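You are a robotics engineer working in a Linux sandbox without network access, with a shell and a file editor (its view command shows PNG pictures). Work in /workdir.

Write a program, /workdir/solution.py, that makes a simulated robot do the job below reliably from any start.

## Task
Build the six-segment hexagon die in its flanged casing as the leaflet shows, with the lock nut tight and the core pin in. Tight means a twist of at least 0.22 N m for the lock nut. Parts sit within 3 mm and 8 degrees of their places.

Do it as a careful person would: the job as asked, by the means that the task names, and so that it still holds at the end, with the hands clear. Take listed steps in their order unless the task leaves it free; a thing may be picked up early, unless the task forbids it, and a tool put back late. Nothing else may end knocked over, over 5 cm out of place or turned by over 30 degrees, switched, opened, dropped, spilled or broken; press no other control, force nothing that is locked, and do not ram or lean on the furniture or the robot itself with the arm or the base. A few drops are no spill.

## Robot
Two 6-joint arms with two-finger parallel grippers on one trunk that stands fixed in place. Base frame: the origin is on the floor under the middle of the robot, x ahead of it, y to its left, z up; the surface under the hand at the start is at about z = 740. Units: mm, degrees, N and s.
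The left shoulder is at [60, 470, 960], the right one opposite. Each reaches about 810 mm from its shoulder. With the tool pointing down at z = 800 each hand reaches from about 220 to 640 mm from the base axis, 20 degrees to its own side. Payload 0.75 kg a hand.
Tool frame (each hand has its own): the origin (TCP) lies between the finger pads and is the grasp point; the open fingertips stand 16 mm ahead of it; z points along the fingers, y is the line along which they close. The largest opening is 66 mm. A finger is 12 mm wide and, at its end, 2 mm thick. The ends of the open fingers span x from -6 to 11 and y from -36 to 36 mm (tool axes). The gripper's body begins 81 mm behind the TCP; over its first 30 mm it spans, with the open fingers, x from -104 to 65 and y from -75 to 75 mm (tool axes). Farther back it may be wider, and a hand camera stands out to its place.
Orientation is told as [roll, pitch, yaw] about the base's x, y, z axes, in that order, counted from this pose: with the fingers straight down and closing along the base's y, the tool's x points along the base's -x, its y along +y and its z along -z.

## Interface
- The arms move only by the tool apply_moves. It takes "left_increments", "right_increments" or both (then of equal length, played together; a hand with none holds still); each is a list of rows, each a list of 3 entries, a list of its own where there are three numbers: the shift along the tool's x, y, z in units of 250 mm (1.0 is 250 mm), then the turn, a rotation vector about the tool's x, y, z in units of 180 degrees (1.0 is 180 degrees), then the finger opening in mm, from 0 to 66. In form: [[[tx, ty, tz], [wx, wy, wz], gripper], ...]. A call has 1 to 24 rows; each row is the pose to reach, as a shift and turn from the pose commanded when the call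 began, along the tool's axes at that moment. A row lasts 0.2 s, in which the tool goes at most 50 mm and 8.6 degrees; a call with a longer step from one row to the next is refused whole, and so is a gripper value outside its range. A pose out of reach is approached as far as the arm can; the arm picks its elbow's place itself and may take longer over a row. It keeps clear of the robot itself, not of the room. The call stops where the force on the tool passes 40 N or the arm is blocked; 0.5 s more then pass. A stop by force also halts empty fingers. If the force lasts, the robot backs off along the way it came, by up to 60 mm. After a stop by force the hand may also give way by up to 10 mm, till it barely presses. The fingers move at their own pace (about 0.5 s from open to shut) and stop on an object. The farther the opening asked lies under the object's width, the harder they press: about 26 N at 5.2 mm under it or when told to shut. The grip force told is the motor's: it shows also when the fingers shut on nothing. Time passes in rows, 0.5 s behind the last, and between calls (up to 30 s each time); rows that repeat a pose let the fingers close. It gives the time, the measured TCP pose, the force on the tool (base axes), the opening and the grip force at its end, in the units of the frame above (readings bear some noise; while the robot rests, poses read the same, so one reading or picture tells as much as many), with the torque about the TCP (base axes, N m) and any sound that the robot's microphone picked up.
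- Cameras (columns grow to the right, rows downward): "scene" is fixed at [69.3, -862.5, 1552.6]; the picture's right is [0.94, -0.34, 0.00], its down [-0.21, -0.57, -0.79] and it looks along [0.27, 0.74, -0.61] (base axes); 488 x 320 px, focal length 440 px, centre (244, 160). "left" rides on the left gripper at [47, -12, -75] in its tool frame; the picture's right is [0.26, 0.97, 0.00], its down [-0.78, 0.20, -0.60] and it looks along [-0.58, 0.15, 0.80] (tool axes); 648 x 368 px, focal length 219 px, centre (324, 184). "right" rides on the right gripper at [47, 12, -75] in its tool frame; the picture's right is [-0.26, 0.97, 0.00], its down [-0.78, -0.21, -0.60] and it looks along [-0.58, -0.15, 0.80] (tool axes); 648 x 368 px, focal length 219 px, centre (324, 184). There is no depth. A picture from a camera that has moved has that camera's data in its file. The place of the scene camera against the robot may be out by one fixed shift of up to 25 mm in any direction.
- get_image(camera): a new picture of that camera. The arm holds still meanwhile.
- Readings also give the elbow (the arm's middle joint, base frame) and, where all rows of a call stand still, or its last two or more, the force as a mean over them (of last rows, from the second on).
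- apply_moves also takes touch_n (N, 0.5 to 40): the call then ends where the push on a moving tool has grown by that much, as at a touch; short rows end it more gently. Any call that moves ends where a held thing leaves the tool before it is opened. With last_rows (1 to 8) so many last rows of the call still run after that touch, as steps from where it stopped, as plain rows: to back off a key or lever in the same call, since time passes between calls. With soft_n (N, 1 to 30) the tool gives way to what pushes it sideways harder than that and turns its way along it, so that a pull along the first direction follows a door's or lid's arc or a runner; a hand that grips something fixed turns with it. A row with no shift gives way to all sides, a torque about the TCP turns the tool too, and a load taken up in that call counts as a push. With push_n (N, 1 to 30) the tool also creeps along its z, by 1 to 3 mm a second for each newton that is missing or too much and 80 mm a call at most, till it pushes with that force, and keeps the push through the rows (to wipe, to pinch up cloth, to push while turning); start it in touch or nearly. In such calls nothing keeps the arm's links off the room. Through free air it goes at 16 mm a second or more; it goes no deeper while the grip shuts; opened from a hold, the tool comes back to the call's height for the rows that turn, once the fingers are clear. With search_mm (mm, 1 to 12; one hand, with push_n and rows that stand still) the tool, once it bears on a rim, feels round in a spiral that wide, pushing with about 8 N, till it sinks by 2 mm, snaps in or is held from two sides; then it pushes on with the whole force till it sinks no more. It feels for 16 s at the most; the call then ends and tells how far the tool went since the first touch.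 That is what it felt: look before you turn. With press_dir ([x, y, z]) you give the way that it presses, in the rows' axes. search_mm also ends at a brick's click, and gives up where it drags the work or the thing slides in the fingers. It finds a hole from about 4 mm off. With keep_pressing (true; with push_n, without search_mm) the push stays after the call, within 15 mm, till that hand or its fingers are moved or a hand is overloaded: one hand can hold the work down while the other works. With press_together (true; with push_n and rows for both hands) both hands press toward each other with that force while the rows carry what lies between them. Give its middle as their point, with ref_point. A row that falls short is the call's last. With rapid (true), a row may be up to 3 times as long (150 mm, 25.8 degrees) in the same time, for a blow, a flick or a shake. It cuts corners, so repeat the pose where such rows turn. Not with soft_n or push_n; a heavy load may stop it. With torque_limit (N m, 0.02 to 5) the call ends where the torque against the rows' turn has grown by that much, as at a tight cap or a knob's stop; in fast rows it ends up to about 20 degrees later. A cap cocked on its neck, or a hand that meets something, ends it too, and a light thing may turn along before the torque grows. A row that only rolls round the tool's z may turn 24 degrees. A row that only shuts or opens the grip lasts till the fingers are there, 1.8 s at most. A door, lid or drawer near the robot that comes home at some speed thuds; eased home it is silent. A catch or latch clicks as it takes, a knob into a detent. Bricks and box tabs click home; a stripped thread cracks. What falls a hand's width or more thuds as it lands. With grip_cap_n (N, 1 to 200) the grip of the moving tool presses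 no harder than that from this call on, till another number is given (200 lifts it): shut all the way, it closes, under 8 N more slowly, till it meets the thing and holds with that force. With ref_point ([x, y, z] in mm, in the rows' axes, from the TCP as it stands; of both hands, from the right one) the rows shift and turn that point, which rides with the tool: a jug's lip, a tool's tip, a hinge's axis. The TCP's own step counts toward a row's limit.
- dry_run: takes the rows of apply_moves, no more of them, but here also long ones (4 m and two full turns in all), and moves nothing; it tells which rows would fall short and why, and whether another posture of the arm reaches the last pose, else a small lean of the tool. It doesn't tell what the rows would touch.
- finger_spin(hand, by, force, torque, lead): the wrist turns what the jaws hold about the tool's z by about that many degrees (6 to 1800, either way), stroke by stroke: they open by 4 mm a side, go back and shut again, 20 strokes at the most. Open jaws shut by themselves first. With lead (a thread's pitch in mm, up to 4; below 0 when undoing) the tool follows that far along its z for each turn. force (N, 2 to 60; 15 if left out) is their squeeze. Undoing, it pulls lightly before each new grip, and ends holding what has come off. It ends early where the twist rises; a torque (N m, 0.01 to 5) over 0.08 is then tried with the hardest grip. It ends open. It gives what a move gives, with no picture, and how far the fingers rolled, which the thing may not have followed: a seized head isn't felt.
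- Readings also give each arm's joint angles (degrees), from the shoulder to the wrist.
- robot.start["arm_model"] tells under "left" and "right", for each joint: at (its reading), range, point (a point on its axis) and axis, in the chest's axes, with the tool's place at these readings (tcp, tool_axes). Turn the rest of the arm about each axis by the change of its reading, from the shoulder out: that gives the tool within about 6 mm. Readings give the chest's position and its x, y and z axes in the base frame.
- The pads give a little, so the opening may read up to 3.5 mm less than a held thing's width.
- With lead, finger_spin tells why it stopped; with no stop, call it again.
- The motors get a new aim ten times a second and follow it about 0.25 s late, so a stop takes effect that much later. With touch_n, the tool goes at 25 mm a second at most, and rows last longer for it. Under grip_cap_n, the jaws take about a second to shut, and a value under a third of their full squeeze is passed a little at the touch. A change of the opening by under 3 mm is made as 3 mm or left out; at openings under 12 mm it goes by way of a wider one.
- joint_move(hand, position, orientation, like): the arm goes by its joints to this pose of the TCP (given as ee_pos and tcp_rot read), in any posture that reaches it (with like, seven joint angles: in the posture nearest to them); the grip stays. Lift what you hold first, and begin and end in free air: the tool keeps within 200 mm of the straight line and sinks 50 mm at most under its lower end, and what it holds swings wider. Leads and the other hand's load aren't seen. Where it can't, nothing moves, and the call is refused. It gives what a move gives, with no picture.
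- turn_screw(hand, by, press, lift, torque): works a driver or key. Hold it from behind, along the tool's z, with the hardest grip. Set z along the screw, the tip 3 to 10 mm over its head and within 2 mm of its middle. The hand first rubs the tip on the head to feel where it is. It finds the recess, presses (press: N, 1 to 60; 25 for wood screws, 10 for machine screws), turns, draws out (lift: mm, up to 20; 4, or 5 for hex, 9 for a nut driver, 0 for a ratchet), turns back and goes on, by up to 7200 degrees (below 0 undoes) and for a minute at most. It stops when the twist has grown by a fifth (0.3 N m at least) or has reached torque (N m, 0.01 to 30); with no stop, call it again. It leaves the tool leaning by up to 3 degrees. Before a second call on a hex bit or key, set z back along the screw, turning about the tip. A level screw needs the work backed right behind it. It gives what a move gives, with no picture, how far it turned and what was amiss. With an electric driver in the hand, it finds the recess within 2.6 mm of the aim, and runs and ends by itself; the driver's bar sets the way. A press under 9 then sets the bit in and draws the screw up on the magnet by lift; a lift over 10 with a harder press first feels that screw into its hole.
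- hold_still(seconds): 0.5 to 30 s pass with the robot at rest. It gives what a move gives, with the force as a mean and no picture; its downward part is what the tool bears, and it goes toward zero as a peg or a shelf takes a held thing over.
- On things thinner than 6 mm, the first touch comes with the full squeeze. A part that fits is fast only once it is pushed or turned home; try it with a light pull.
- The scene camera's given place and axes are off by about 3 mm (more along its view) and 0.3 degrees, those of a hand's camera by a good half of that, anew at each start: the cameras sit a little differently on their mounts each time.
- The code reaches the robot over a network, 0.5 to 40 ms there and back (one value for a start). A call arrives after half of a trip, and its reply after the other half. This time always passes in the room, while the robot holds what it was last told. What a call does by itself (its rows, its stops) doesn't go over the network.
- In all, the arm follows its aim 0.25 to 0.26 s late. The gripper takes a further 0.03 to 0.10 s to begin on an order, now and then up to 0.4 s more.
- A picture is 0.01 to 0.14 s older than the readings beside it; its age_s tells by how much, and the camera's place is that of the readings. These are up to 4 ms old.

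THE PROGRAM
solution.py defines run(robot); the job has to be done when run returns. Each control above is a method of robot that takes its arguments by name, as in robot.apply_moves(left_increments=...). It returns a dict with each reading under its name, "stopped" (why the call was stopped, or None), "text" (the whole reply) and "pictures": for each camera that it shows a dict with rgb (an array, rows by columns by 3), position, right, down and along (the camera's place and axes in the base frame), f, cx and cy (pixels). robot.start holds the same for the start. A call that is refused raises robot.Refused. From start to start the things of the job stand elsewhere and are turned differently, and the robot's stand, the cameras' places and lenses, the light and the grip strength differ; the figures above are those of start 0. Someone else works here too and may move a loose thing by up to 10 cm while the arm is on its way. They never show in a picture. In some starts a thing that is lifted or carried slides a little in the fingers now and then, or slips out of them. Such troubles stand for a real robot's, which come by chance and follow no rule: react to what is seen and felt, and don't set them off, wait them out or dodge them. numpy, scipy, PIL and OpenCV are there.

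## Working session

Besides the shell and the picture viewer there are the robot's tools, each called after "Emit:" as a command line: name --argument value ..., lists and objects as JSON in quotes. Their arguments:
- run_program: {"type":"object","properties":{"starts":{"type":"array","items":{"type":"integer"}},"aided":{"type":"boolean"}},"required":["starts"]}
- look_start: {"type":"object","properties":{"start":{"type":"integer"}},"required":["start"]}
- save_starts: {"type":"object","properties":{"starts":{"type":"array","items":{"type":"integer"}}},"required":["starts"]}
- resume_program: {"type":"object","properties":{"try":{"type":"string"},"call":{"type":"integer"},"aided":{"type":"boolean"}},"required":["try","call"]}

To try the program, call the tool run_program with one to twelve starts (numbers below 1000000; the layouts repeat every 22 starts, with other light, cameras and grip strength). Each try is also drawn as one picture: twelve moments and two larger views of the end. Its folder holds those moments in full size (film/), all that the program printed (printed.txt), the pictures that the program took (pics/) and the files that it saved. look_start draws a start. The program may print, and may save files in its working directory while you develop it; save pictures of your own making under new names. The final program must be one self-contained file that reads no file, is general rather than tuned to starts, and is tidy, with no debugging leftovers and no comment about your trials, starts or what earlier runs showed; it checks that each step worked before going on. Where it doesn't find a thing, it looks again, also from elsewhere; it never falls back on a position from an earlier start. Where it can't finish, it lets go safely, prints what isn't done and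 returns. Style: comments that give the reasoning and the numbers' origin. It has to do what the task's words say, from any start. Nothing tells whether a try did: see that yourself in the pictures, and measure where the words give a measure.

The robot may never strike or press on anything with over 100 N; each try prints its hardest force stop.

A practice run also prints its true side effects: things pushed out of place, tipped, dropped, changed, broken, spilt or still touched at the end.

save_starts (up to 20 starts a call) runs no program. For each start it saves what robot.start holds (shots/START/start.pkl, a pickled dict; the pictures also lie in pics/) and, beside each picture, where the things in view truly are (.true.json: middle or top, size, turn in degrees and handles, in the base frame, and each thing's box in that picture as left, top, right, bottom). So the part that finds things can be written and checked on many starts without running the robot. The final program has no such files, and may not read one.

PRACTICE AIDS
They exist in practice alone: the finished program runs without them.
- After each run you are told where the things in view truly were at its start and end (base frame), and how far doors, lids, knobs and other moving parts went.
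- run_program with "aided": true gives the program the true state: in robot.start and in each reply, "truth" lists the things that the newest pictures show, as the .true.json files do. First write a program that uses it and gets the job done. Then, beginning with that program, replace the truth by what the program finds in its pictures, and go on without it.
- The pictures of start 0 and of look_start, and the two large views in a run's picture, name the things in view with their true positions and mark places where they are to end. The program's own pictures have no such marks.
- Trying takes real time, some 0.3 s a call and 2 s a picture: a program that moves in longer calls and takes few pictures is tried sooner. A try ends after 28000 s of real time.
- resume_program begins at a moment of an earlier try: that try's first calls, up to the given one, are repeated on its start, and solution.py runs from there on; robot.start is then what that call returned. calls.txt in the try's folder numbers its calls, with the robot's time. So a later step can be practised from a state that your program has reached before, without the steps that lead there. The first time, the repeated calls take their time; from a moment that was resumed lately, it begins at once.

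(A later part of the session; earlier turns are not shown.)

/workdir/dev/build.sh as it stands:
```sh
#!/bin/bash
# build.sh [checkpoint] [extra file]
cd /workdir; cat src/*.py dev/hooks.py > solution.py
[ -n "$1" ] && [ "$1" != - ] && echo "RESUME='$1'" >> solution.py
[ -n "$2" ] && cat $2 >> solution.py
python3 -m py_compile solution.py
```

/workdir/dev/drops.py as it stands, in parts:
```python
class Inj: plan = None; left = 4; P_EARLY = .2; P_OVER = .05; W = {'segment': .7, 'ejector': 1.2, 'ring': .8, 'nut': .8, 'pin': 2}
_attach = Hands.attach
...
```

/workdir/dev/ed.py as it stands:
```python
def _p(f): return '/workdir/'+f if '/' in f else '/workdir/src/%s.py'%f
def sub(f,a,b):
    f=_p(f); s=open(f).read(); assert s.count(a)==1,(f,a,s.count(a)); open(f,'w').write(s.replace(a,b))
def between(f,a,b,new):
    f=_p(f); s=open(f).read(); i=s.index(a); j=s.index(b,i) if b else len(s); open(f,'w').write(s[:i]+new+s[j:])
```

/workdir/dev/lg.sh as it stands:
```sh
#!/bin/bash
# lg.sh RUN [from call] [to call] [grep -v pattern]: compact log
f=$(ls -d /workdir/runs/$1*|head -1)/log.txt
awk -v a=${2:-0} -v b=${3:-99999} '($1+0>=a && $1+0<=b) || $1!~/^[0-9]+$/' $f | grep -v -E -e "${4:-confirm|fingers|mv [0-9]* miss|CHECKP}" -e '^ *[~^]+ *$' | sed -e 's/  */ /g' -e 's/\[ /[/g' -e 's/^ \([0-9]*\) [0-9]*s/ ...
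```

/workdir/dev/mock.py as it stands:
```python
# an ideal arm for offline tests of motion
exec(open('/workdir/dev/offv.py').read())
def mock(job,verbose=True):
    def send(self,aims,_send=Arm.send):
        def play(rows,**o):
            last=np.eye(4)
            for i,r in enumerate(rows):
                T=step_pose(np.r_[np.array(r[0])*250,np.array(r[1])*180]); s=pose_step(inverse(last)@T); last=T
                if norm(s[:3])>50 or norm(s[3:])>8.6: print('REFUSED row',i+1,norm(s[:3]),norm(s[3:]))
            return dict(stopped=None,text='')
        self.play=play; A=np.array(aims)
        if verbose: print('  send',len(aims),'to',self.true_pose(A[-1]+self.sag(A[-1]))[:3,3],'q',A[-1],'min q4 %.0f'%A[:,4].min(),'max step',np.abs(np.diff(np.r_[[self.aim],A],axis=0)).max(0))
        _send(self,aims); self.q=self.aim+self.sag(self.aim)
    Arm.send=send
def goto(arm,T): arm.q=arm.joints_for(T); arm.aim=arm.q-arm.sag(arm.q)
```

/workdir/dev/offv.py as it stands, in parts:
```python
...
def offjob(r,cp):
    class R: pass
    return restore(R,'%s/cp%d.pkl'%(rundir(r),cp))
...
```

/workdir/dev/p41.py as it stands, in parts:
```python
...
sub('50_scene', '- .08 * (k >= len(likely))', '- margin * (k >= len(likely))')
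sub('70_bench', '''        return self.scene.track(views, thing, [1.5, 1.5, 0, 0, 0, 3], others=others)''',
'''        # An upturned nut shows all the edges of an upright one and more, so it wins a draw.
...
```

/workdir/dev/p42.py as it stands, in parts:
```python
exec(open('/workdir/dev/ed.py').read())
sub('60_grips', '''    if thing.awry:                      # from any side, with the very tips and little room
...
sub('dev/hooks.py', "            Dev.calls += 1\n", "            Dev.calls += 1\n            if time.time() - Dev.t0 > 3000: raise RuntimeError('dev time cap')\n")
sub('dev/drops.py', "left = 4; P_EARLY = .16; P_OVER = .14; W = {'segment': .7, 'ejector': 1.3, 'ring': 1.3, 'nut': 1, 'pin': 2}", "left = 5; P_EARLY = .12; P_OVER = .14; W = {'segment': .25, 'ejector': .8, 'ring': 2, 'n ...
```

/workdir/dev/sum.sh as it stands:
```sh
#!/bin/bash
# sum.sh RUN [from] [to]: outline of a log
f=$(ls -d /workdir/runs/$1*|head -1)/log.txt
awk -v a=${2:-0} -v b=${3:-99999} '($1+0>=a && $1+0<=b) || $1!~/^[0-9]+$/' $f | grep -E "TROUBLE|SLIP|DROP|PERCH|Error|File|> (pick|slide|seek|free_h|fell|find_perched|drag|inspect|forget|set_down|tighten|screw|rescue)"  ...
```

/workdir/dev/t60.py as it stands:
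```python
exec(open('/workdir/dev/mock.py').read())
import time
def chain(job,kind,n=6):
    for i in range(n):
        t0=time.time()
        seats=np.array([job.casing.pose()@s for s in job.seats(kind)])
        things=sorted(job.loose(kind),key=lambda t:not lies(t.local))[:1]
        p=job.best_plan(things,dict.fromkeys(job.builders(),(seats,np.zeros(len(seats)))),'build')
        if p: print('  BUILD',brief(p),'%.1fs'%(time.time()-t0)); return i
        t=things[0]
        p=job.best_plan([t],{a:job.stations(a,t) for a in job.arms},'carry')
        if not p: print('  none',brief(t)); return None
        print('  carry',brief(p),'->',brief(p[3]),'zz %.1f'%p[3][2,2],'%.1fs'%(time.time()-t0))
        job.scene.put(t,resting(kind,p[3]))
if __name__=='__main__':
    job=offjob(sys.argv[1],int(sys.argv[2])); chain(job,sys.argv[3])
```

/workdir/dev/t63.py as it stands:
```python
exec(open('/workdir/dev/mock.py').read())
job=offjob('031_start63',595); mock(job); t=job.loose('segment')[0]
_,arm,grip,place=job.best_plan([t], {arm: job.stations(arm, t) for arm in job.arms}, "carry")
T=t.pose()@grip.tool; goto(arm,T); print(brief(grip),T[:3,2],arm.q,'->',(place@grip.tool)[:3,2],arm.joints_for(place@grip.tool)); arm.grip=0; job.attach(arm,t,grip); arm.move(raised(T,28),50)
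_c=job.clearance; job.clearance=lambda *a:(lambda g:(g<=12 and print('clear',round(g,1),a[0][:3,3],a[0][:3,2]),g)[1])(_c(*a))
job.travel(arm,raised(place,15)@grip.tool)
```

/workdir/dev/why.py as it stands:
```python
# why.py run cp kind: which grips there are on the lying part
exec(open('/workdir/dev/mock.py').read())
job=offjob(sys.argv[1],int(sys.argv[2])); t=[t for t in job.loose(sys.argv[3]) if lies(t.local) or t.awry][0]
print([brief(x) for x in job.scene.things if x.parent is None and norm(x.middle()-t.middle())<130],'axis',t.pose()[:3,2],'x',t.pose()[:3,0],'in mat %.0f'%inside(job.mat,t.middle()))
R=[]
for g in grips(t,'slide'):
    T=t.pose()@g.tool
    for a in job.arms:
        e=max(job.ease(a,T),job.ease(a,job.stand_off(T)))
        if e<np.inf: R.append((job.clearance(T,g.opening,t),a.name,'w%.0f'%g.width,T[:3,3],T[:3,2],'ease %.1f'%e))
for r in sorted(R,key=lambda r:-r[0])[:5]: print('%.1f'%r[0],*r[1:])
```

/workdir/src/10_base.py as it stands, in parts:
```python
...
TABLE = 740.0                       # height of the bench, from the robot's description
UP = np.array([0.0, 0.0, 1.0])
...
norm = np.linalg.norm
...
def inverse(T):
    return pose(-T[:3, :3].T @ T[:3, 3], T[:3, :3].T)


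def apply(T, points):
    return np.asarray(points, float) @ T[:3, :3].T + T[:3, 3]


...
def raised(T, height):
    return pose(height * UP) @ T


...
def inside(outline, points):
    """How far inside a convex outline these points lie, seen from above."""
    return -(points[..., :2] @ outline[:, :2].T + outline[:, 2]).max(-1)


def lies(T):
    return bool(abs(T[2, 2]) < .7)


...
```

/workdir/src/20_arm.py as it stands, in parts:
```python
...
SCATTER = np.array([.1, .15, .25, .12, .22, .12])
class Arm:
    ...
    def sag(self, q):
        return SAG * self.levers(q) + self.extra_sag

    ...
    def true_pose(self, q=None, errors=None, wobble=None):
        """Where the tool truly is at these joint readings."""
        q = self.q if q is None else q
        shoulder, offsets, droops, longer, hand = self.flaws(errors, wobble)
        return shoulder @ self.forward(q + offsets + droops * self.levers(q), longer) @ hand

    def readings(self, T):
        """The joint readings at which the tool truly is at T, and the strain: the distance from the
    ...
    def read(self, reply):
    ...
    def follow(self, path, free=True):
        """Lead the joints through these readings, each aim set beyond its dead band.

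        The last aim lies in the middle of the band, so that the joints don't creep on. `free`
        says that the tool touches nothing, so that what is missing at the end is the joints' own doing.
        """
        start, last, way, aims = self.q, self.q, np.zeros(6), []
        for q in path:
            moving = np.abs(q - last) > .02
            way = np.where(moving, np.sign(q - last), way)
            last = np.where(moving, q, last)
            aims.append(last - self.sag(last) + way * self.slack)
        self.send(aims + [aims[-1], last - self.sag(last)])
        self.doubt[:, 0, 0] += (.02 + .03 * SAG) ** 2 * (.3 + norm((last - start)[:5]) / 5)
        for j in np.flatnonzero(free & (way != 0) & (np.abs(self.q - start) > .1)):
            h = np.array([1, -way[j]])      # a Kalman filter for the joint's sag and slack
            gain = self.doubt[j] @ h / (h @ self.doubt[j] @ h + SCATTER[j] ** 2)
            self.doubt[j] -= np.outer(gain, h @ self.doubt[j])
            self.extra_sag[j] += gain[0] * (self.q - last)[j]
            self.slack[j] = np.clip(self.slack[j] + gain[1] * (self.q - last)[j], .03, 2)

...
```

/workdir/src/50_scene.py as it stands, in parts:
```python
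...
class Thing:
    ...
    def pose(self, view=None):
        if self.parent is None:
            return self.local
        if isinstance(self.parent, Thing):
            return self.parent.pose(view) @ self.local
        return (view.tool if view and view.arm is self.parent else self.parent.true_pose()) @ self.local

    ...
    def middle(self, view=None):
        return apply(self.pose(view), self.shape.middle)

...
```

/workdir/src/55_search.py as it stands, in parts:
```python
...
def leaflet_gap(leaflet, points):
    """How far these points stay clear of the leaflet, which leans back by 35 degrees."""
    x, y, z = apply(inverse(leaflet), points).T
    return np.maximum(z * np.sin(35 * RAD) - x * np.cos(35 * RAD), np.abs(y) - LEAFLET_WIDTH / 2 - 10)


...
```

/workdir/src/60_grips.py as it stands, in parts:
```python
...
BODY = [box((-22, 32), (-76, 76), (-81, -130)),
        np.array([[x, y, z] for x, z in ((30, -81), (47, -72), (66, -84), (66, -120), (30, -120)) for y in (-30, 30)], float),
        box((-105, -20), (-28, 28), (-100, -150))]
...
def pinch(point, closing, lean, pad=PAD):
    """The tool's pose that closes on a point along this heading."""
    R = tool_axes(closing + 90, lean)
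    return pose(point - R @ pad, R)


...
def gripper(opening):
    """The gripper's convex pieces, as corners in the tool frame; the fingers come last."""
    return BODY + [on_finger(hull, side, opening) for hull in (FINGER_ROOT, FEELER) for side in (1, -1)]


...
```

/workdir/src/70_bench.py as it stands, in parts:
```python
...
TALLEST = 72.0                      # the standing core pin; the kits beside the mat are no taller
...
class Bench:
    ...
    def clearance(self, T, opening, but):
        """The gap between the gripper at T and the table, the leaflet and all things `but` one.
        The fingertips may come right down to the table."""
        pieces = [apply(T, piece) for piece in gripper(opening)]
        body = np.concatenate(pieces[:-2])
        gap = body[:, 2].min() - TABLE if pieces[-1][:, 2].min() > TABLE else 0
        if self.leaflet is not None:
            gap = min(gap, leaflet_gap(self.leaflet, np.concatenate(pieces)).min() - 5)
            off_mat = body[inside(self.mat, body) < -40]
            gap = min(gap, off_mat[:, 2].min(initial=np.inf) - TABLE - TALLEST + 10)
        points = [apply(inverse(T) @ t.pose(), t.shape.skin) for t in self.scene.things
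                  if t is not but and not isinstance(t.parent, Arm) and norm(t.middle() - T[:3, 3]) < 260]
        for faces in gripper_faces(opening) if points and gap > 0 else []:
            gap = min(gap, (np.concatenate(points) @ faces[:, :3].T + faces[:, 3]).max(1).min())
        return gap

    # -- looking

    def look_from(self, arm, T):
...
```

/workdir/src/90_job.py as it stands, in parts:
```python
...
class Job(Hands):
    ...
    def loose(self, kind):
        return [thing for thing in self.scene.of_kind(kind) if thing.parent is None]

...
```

View /workdir/runs/032_start81/pics/000_scene.png

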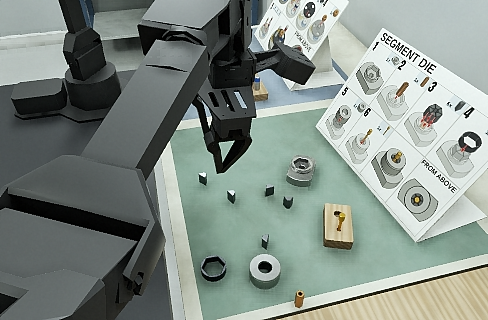

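```bash
cd /workdir && python3 - <<'E'
exec(open('dev/ed.py').read())
between('70_bench','        pieces = [apply(T, piece) for piece in gripper(opening)]','        for faces in gripper_faces','''        pieces = [apply(T, piece) for piece in gripper(opening)]
        body, points = np.concatenate(pieces[:len(BODY)]), []
        gap = np.concatenate(pieces[:-2])[:, 2].min() - TABLE if pieces[-1][:, 2].min() > TABLE else 0
        if self.leaflet is not None:
            gap = min(gap, leaflet_gap(self.leaflet, np.concatenate(pieces)).min() - 5)
            off_mat = body[inside(self.mat, body) < -40]
            gap = min(gap, off_mat[:, 2].min(initial=np.inf) - TABLE - TALLEST + 10)
        for thing in self.scene.things:
            if thing is not but and not isinstance(thing.parent, Arm) and norm(thing.middle() - T[:3, 3]) < 260:
                skin = apply(inverse(T) @ thing.pose(), thing.shape.skin)
                if thing.kind == "block" and but and but.parent is None and lies(but.local):
                    # To get at a part that has rolled against the light block, a finger's sloping back may nudge it.
                    skin = skin[(np.abs(skin[:, 1]) < opening / 2 + 5) | (skin[:, 2] < -25)]
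                points.append(skin)
''')
sub('70_bench',"faces[:, 3]).max(1).min())","faces[:, 3]).max(1).min(initial=np.inf))")
E
export OMP_NUM_THREADS=1; python3 dev/why.py 032_start81 436 segment | head -3; python3 dev/why.py 032_start78 755 pin | head -4; python3 dev/t60.py 032_start81 436 segment; python3 dev/t60.py 032_start78 755 pin; dev/sum.sh 032_start80 600 730 | grep -v inspect | cut -c1-80| head -14; dev/lg.sh 032_start80 972 999 'confirm|CHECKP|inspect|mv [0-9]* miss|held' | cut -c1-130 | tail -12; grep -h -B8 -m1 "did not get round" runs/032_start74/log.txt | cut -c1-140
```

```text
['segment@[ 389.2  474.1  746.2]'] axis [ 0.8 -0.6 -0.0] x [ 0.5  0.7  0.5] in mat -62
36.0 left w27 [ 390.6  476.0  760.1] [ 0.1  0.1 -1.0] ease 0.1
33.2 left w16 [ 386.6  478.2  759.4] [ 0.1 -0.1 -1.0] ease 0.8
['block@[ 570.5 -299.2  753.0]', 'pin@[ 528.4 -312.9  744.9]'] axis [-0.3  0.9  0.1] x [-0.0  0.1 -1.0] in mat 83
15.8 right w12 [ 517.2 -283.1  759.4] [ 0.3 -0.7 -0.6] ease 0.7
15.2 right w12 [ 517.5 -283.9  760.0] [ 0.2 -0.7 -0.7] ease 0.7
14.7 right w12 [ 519.4 -288.8  761.2] [ 0.1 -0.3 -0.9] ease 0.5
  carry (segment@[ 389.2  474.1  746.2],left,grip(lean 90 w 27)) -> [ 418.8  344.8  749.0] y97 zz 0.0 0.9s
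  carry (segment@[ 432.0  340.0  746.0],left,grip(lean 60 w 21)) -> [ 444.0  316.0  740.0] y-100 zz 1.0 0.8s
  BUILD (segment@[ 444.0  316.0  754.0],left,grip(lean 0 w 12)) 0.0s
  BUILD (pin@[ 528.4 -312.9  744.9],right,grip(lean 57 w 12)) 0.0s
603 SLIP at [266.3, 422.1, 994] [331.8, -88.6, 756]
605 TROUBLE the right arm's move ended early (stopped in row 3 (right hand): the
605 > pick right segment@[325 -77 746] ( 90 w 27)
618 > set_down right [313 -168 753] y-110
630 > pick right segment@[301 -158 746] ( 90 w 27)
641 > set_down right [293 -115 749] y57
652 > pick right segment@[303 -126 746] ( 60 w 21)
666 > set_down right [336 -128 740] y-80
678 > pick right segment@[336 -124 753] ( 0 w 12)
711 > pick left ring@[285 58 747] ( 0 w 49)
730 DROP ring@[278 -19 815] casing [281 -18 757] open 0.0
986 < sink True [-0.2 -0.8 -0.5 -0.1 -0.2 0.1]
986 > sink right [283.8 -15.0 820.9] y-86 0
987 mv 31 c miss [0.1 -0.2 -1.5 -0.1 -0.2 0.2] F [0.8 1.3 -0.7]
987 < sink True [0.1 -0.2 -1.5 -0.1 -0.2 0.2]
987 > let_go right 12
988 fingers 24 -> 23.6 0.0
989 mv 22 c miss [-0.5 0.2 -0.2 -0.1 0.1 0.2] F [0.3 0.7 -0.9]
989 > shows_in_seat right pin@[283.7 -11.0 781.3] 0.28
990 fingers 45 -> 44.6 0.1
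991 adj v163 tool [0.4 -0.0 1.0 0.1 -0.1 -0.0] cas 0.72 d0.9
991 truth rin z782 t0[-0.0 -0.0 -0.0]
991 < shows_in_seat True 
 344  563s    mv 14 c miss [ 0.6  0.1  1.8  0.2 -0.4  0.0] F [-0.5 -1.9 -0.4]
 345  564s    mv 2 miss [-0.1 -0.4  3.3 -0.1  0.0  0.1] F [ 2.4  4.2 -0.5]
 346  566s    mv 3 miss [ 0.9  0.4  3.3  0.1 -0.3 -0.2] F [ 1.3  0.6 -0.3]
 347  567s    mv 3 miss [ 0.1  0.5  2.6  0.1 -0.2 -0.1] F [-1.4 -0.5 -0.1]
 348  569s    mv 3 miss [ 0.4  0.7  2.4  0.2 -0.2  0.2] F [-0.1  0.5 -0.6]
 349  570s    mv 3 miss [ 1.8  1.8  4.6  0.4 -0.4 -0.1] F [-0.7 -0.3 -0.8]
 350  572s    fingers 28 -> 29.6 0.0
 351  574s    mv 42 c miss [-1.3  1.9  5.2  0.2 -0.2  0.2] F [ 3.3  2.8 -1.5]
 351  574s    TROUBLE the fingers did not get round the segment
```

```bash
cd /workdir && dev/lg.sh 032_start74 328 365 'confirm|inspect|truth|held' | cut -c1-150 | grep -v -E "^3(45|46|47|48) " | head -32; ls runs/032_start74/ | head -40 | grep -v "^cp\|^v" | tr '\n' ' '; sed -n '346,347p' runs/032_start74/calls.txt | cut -c1-300; ls runs/032_start80/film | tr '\n' ' '; ls runs/032_start80/pics | tail -2
```

```text
329 mv 217 c miss [-10.5 -10.4 1.8 -0.8 -0.1 -1.1] F [0.0 4.6 -0.5]
330 mv 30 c miss [-10.7 -9.5 1.7 -0.9 -0.0 -1.2] F [1.2 5.4 0.3]
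331 mv 0 c miss [-0.1 0.1 -0.1 -0.1 -0.1 -0.0] F [-0.7 1.3 0.5]
332 fingers 66 -> 66.0 0.1
333 mv 38 c miss [1.2 -2.2 2.5 -0.4 -0.3 0.0] F [-0.6 0.2 0.0]
334 adj v64 tool [-0.3 -0.1 0.2 -0.1 -0.1 -0.1] cas 0.80 d2.7
334 < place_casing True 
334 < build True 
334 CHECKPOINT 334 slack 0.34 0.75 0.33 0.06 0.08 0.22 0.25 0.63 0.34 0.08 0.12 0.25
334 > build segment
334 > pick right segment@[438.4 -36.3 754.0] grip(lean 5 w 12)
339 fingers 28 -> 29.6 0.1
340 adj v65 tool [-0.1 0.1 0.0 -0.1 -0.0 -0.0] seg 0.70 d1.0
341 mv 15 miss [1.2 0.5 -0.9 0.1 -0.2 -0.0] F [-2.9 -4.2 -0.1]
342 adj v66 tool [-0.2 0.1 0.1 -0.2 -0.0 -0.0] seg 0.71 d0.2
343 mv 7 miss [0.1 0.2 -0.4 -0.2 -0.1 0.0] F [-2.7 -3.5 -0.4]
344 mv 14 c miss [0.6 0.1 1.8 0.2 -0.4 0.0] F [-0.5 -1.9 -0.4]
349 mv 3 miss [1.8 1.8 4.6 0.4 -0.4 -0.1] F [-0.7 -0.3 -0.8]
350 fingers 28 -> 29.6 0.0
351 mv 42 c miss [-1.3 1.9 5.2 0.2 -0.2 0.2] F [3.3 2.8 -1.5]
351 TROUBLE the fingers did not get round the segment
351 TROUBLE the fingers did not get round the segment
351 CHECKPOINT 351 slack 0.33 0.75 0.33 0.06 0.08 0.22 0.25 0.63 0.32 0.09 0.11 0.23
351 > build segment
351 > pick right segment@[438.0 -37.0 754.0] grip(lean 5 w 12)
355 fingers 28 -> 29.6 0.2
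356 adj v67 tool [-0.5 -1.3 -0.4 -0.2 0.2 0.0] seg 0.53 d1.6
357 mv 16 miss [0.7 -0.2 -3.4 0.0 0.1 -0.1] F [-2.0 -2.1 -0.4]
358 adj v68 tool [-0.2 -0.7 -0.4 -0.1 0.2 0.0] seg 0.60 d0.4
359 mv 10 miss [-0.9 -1.3 -1.4 -0.1 0.4 0.2] F [1.7 1.3 -0.3]
360 mv 15 c miss [0.5 -1.1 -3.0 -0.1 0.4 0.0] F [-0.2 0.2 0.5]
361 mv 3 miss [1.0 -0.3 -1.7 0.2 0.2 -0.1] F [-1.7 -1.9 0.3]
calls.txt film film.png log.txt pics printed.txt solution.py survey.pkl 346 565.8 s apply_moves
347 567.3 s apply_moves
00_0s.png 01_55s.png 02_93s.png 03_193s.png 04_270s.png 05_422s.png 06_579s.png 07_837s.png 08_979s.png 09_1209s.png 10_1413s.png 11_1722s.png 996_right.json
996_right.png
```

```bash
cd /workdir && cat > dev/t74.py <<'E'
exec(open('/workdir/dev/mock.py').read())
job=offjob('032_start74',334); mock(job,False); a=job.arms[1]
t=min(job.loose('segment'),key=lambda t:norm(t.middle()-[438,-36,754]))
T=raised(pinch(t.middle()+12.8*UP,78,5),0); q,s=a.readings(T); print(q,s,'sag',a.sag(q),'extra',a.extra_sag,'slack',a.slack)
J=np.array([(a.true_pose(q+d*.1)-a.true_pose(q))[:3,3]/.1 for d in np.eye(6)]); print(J.T)
print('closure',(a.true_pose(q)-T)[:3,3], np.sqrt(a.doubt[:,0,0]))
E
OMP_NUM_THREADS=1 python3 dev/t74.py; python3 - <<'E'
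import cv2,numpy as np
a=cv2.imread('/workdir/runs/032_start80/film/11_1722s.png'); b=cv2.imread('/workdir/runs/032_start80/pics/996_right.png'); print(a.shape,b.shape)
b=cv2.resize(b[60:300,180:480],None,fx=1.5,fy=1.5); a=cv2.resize(a,(int(a.shape[1]*360/a.shape[0]),360)); cv2.imwrite('/workdir/v/a.png',np.hstack([a,b]))
E
```

```text
[  48.0   61.5   43.1    5.6   78.5 -118.4] 582.648276294294 sag [ 0.0  0.9  0.5 -0.1  0.1  0.0] extra [ 0.0 -0.4 -0.1 -0.1  0.1  0.0] slack [ 0.2  0.6  0.3  0.1  0.1  0.3]
[[ -7.7  -2.2  -3.2  -2.5  -2.4  -0.0]
 [  6.6  -2.4  -3.6   2.3  -2.6  -0.0]
 [  0.0 -10.1  -4.9   0.2   0.1   0.0]]
closure [-0.0 -0.0 -0.0] [ 0.1  0.1  0.2  0.1  0.1  0.1]
(400, 640, 3) (368, 648, 3)
```

View /workdir/v/a.png

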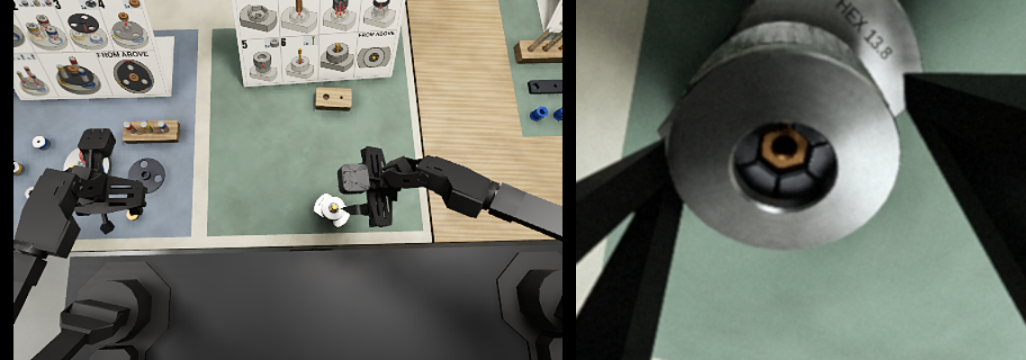

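```bash
cd /workdir && python3 - <<'E'
exec(open('dev/ed.py').read())
sub('20_arm','''        for j in np.flatnonzero(free & (way != 0) & (np.abs(self.q - start) > .1)):
''','''        # A joint that has not stirred tells nothing, unless it should have gone well beyond its scatter.
        for j in np.flatnonzero(free & (way != 0) & ((np.abs(self.q - start) > .1) | (np.abs(self.q - last) > 1.2 * SCATTER))):
''')
sub('dev/drops.py',"left = 4; P_EARLY = .2; P_OVER = .05; W = {'segment': .7, 'ejector': 1.2, 'ring': .8, 'nut': .8, 'pin': 2}","left = 4; P_EARLY = .2; P_OVER = .04; W = {'segment': .55, 'ejector': 1.5, 'ring': .8, 'nut': .8, 'pin': 2.6}")
E
cp -r src src_bak5; dev/build.sh - dev/drops.py; OMP_NUM_THREADS=1 python3 dev/t63.py | tail -1 | cut -c1-100
```

```text
  send 6 to [ 354.8 -140.2  780.3] q [  30.1   38.0  102.4   56.1   57.3   45.9] min q4 57 max step 
```

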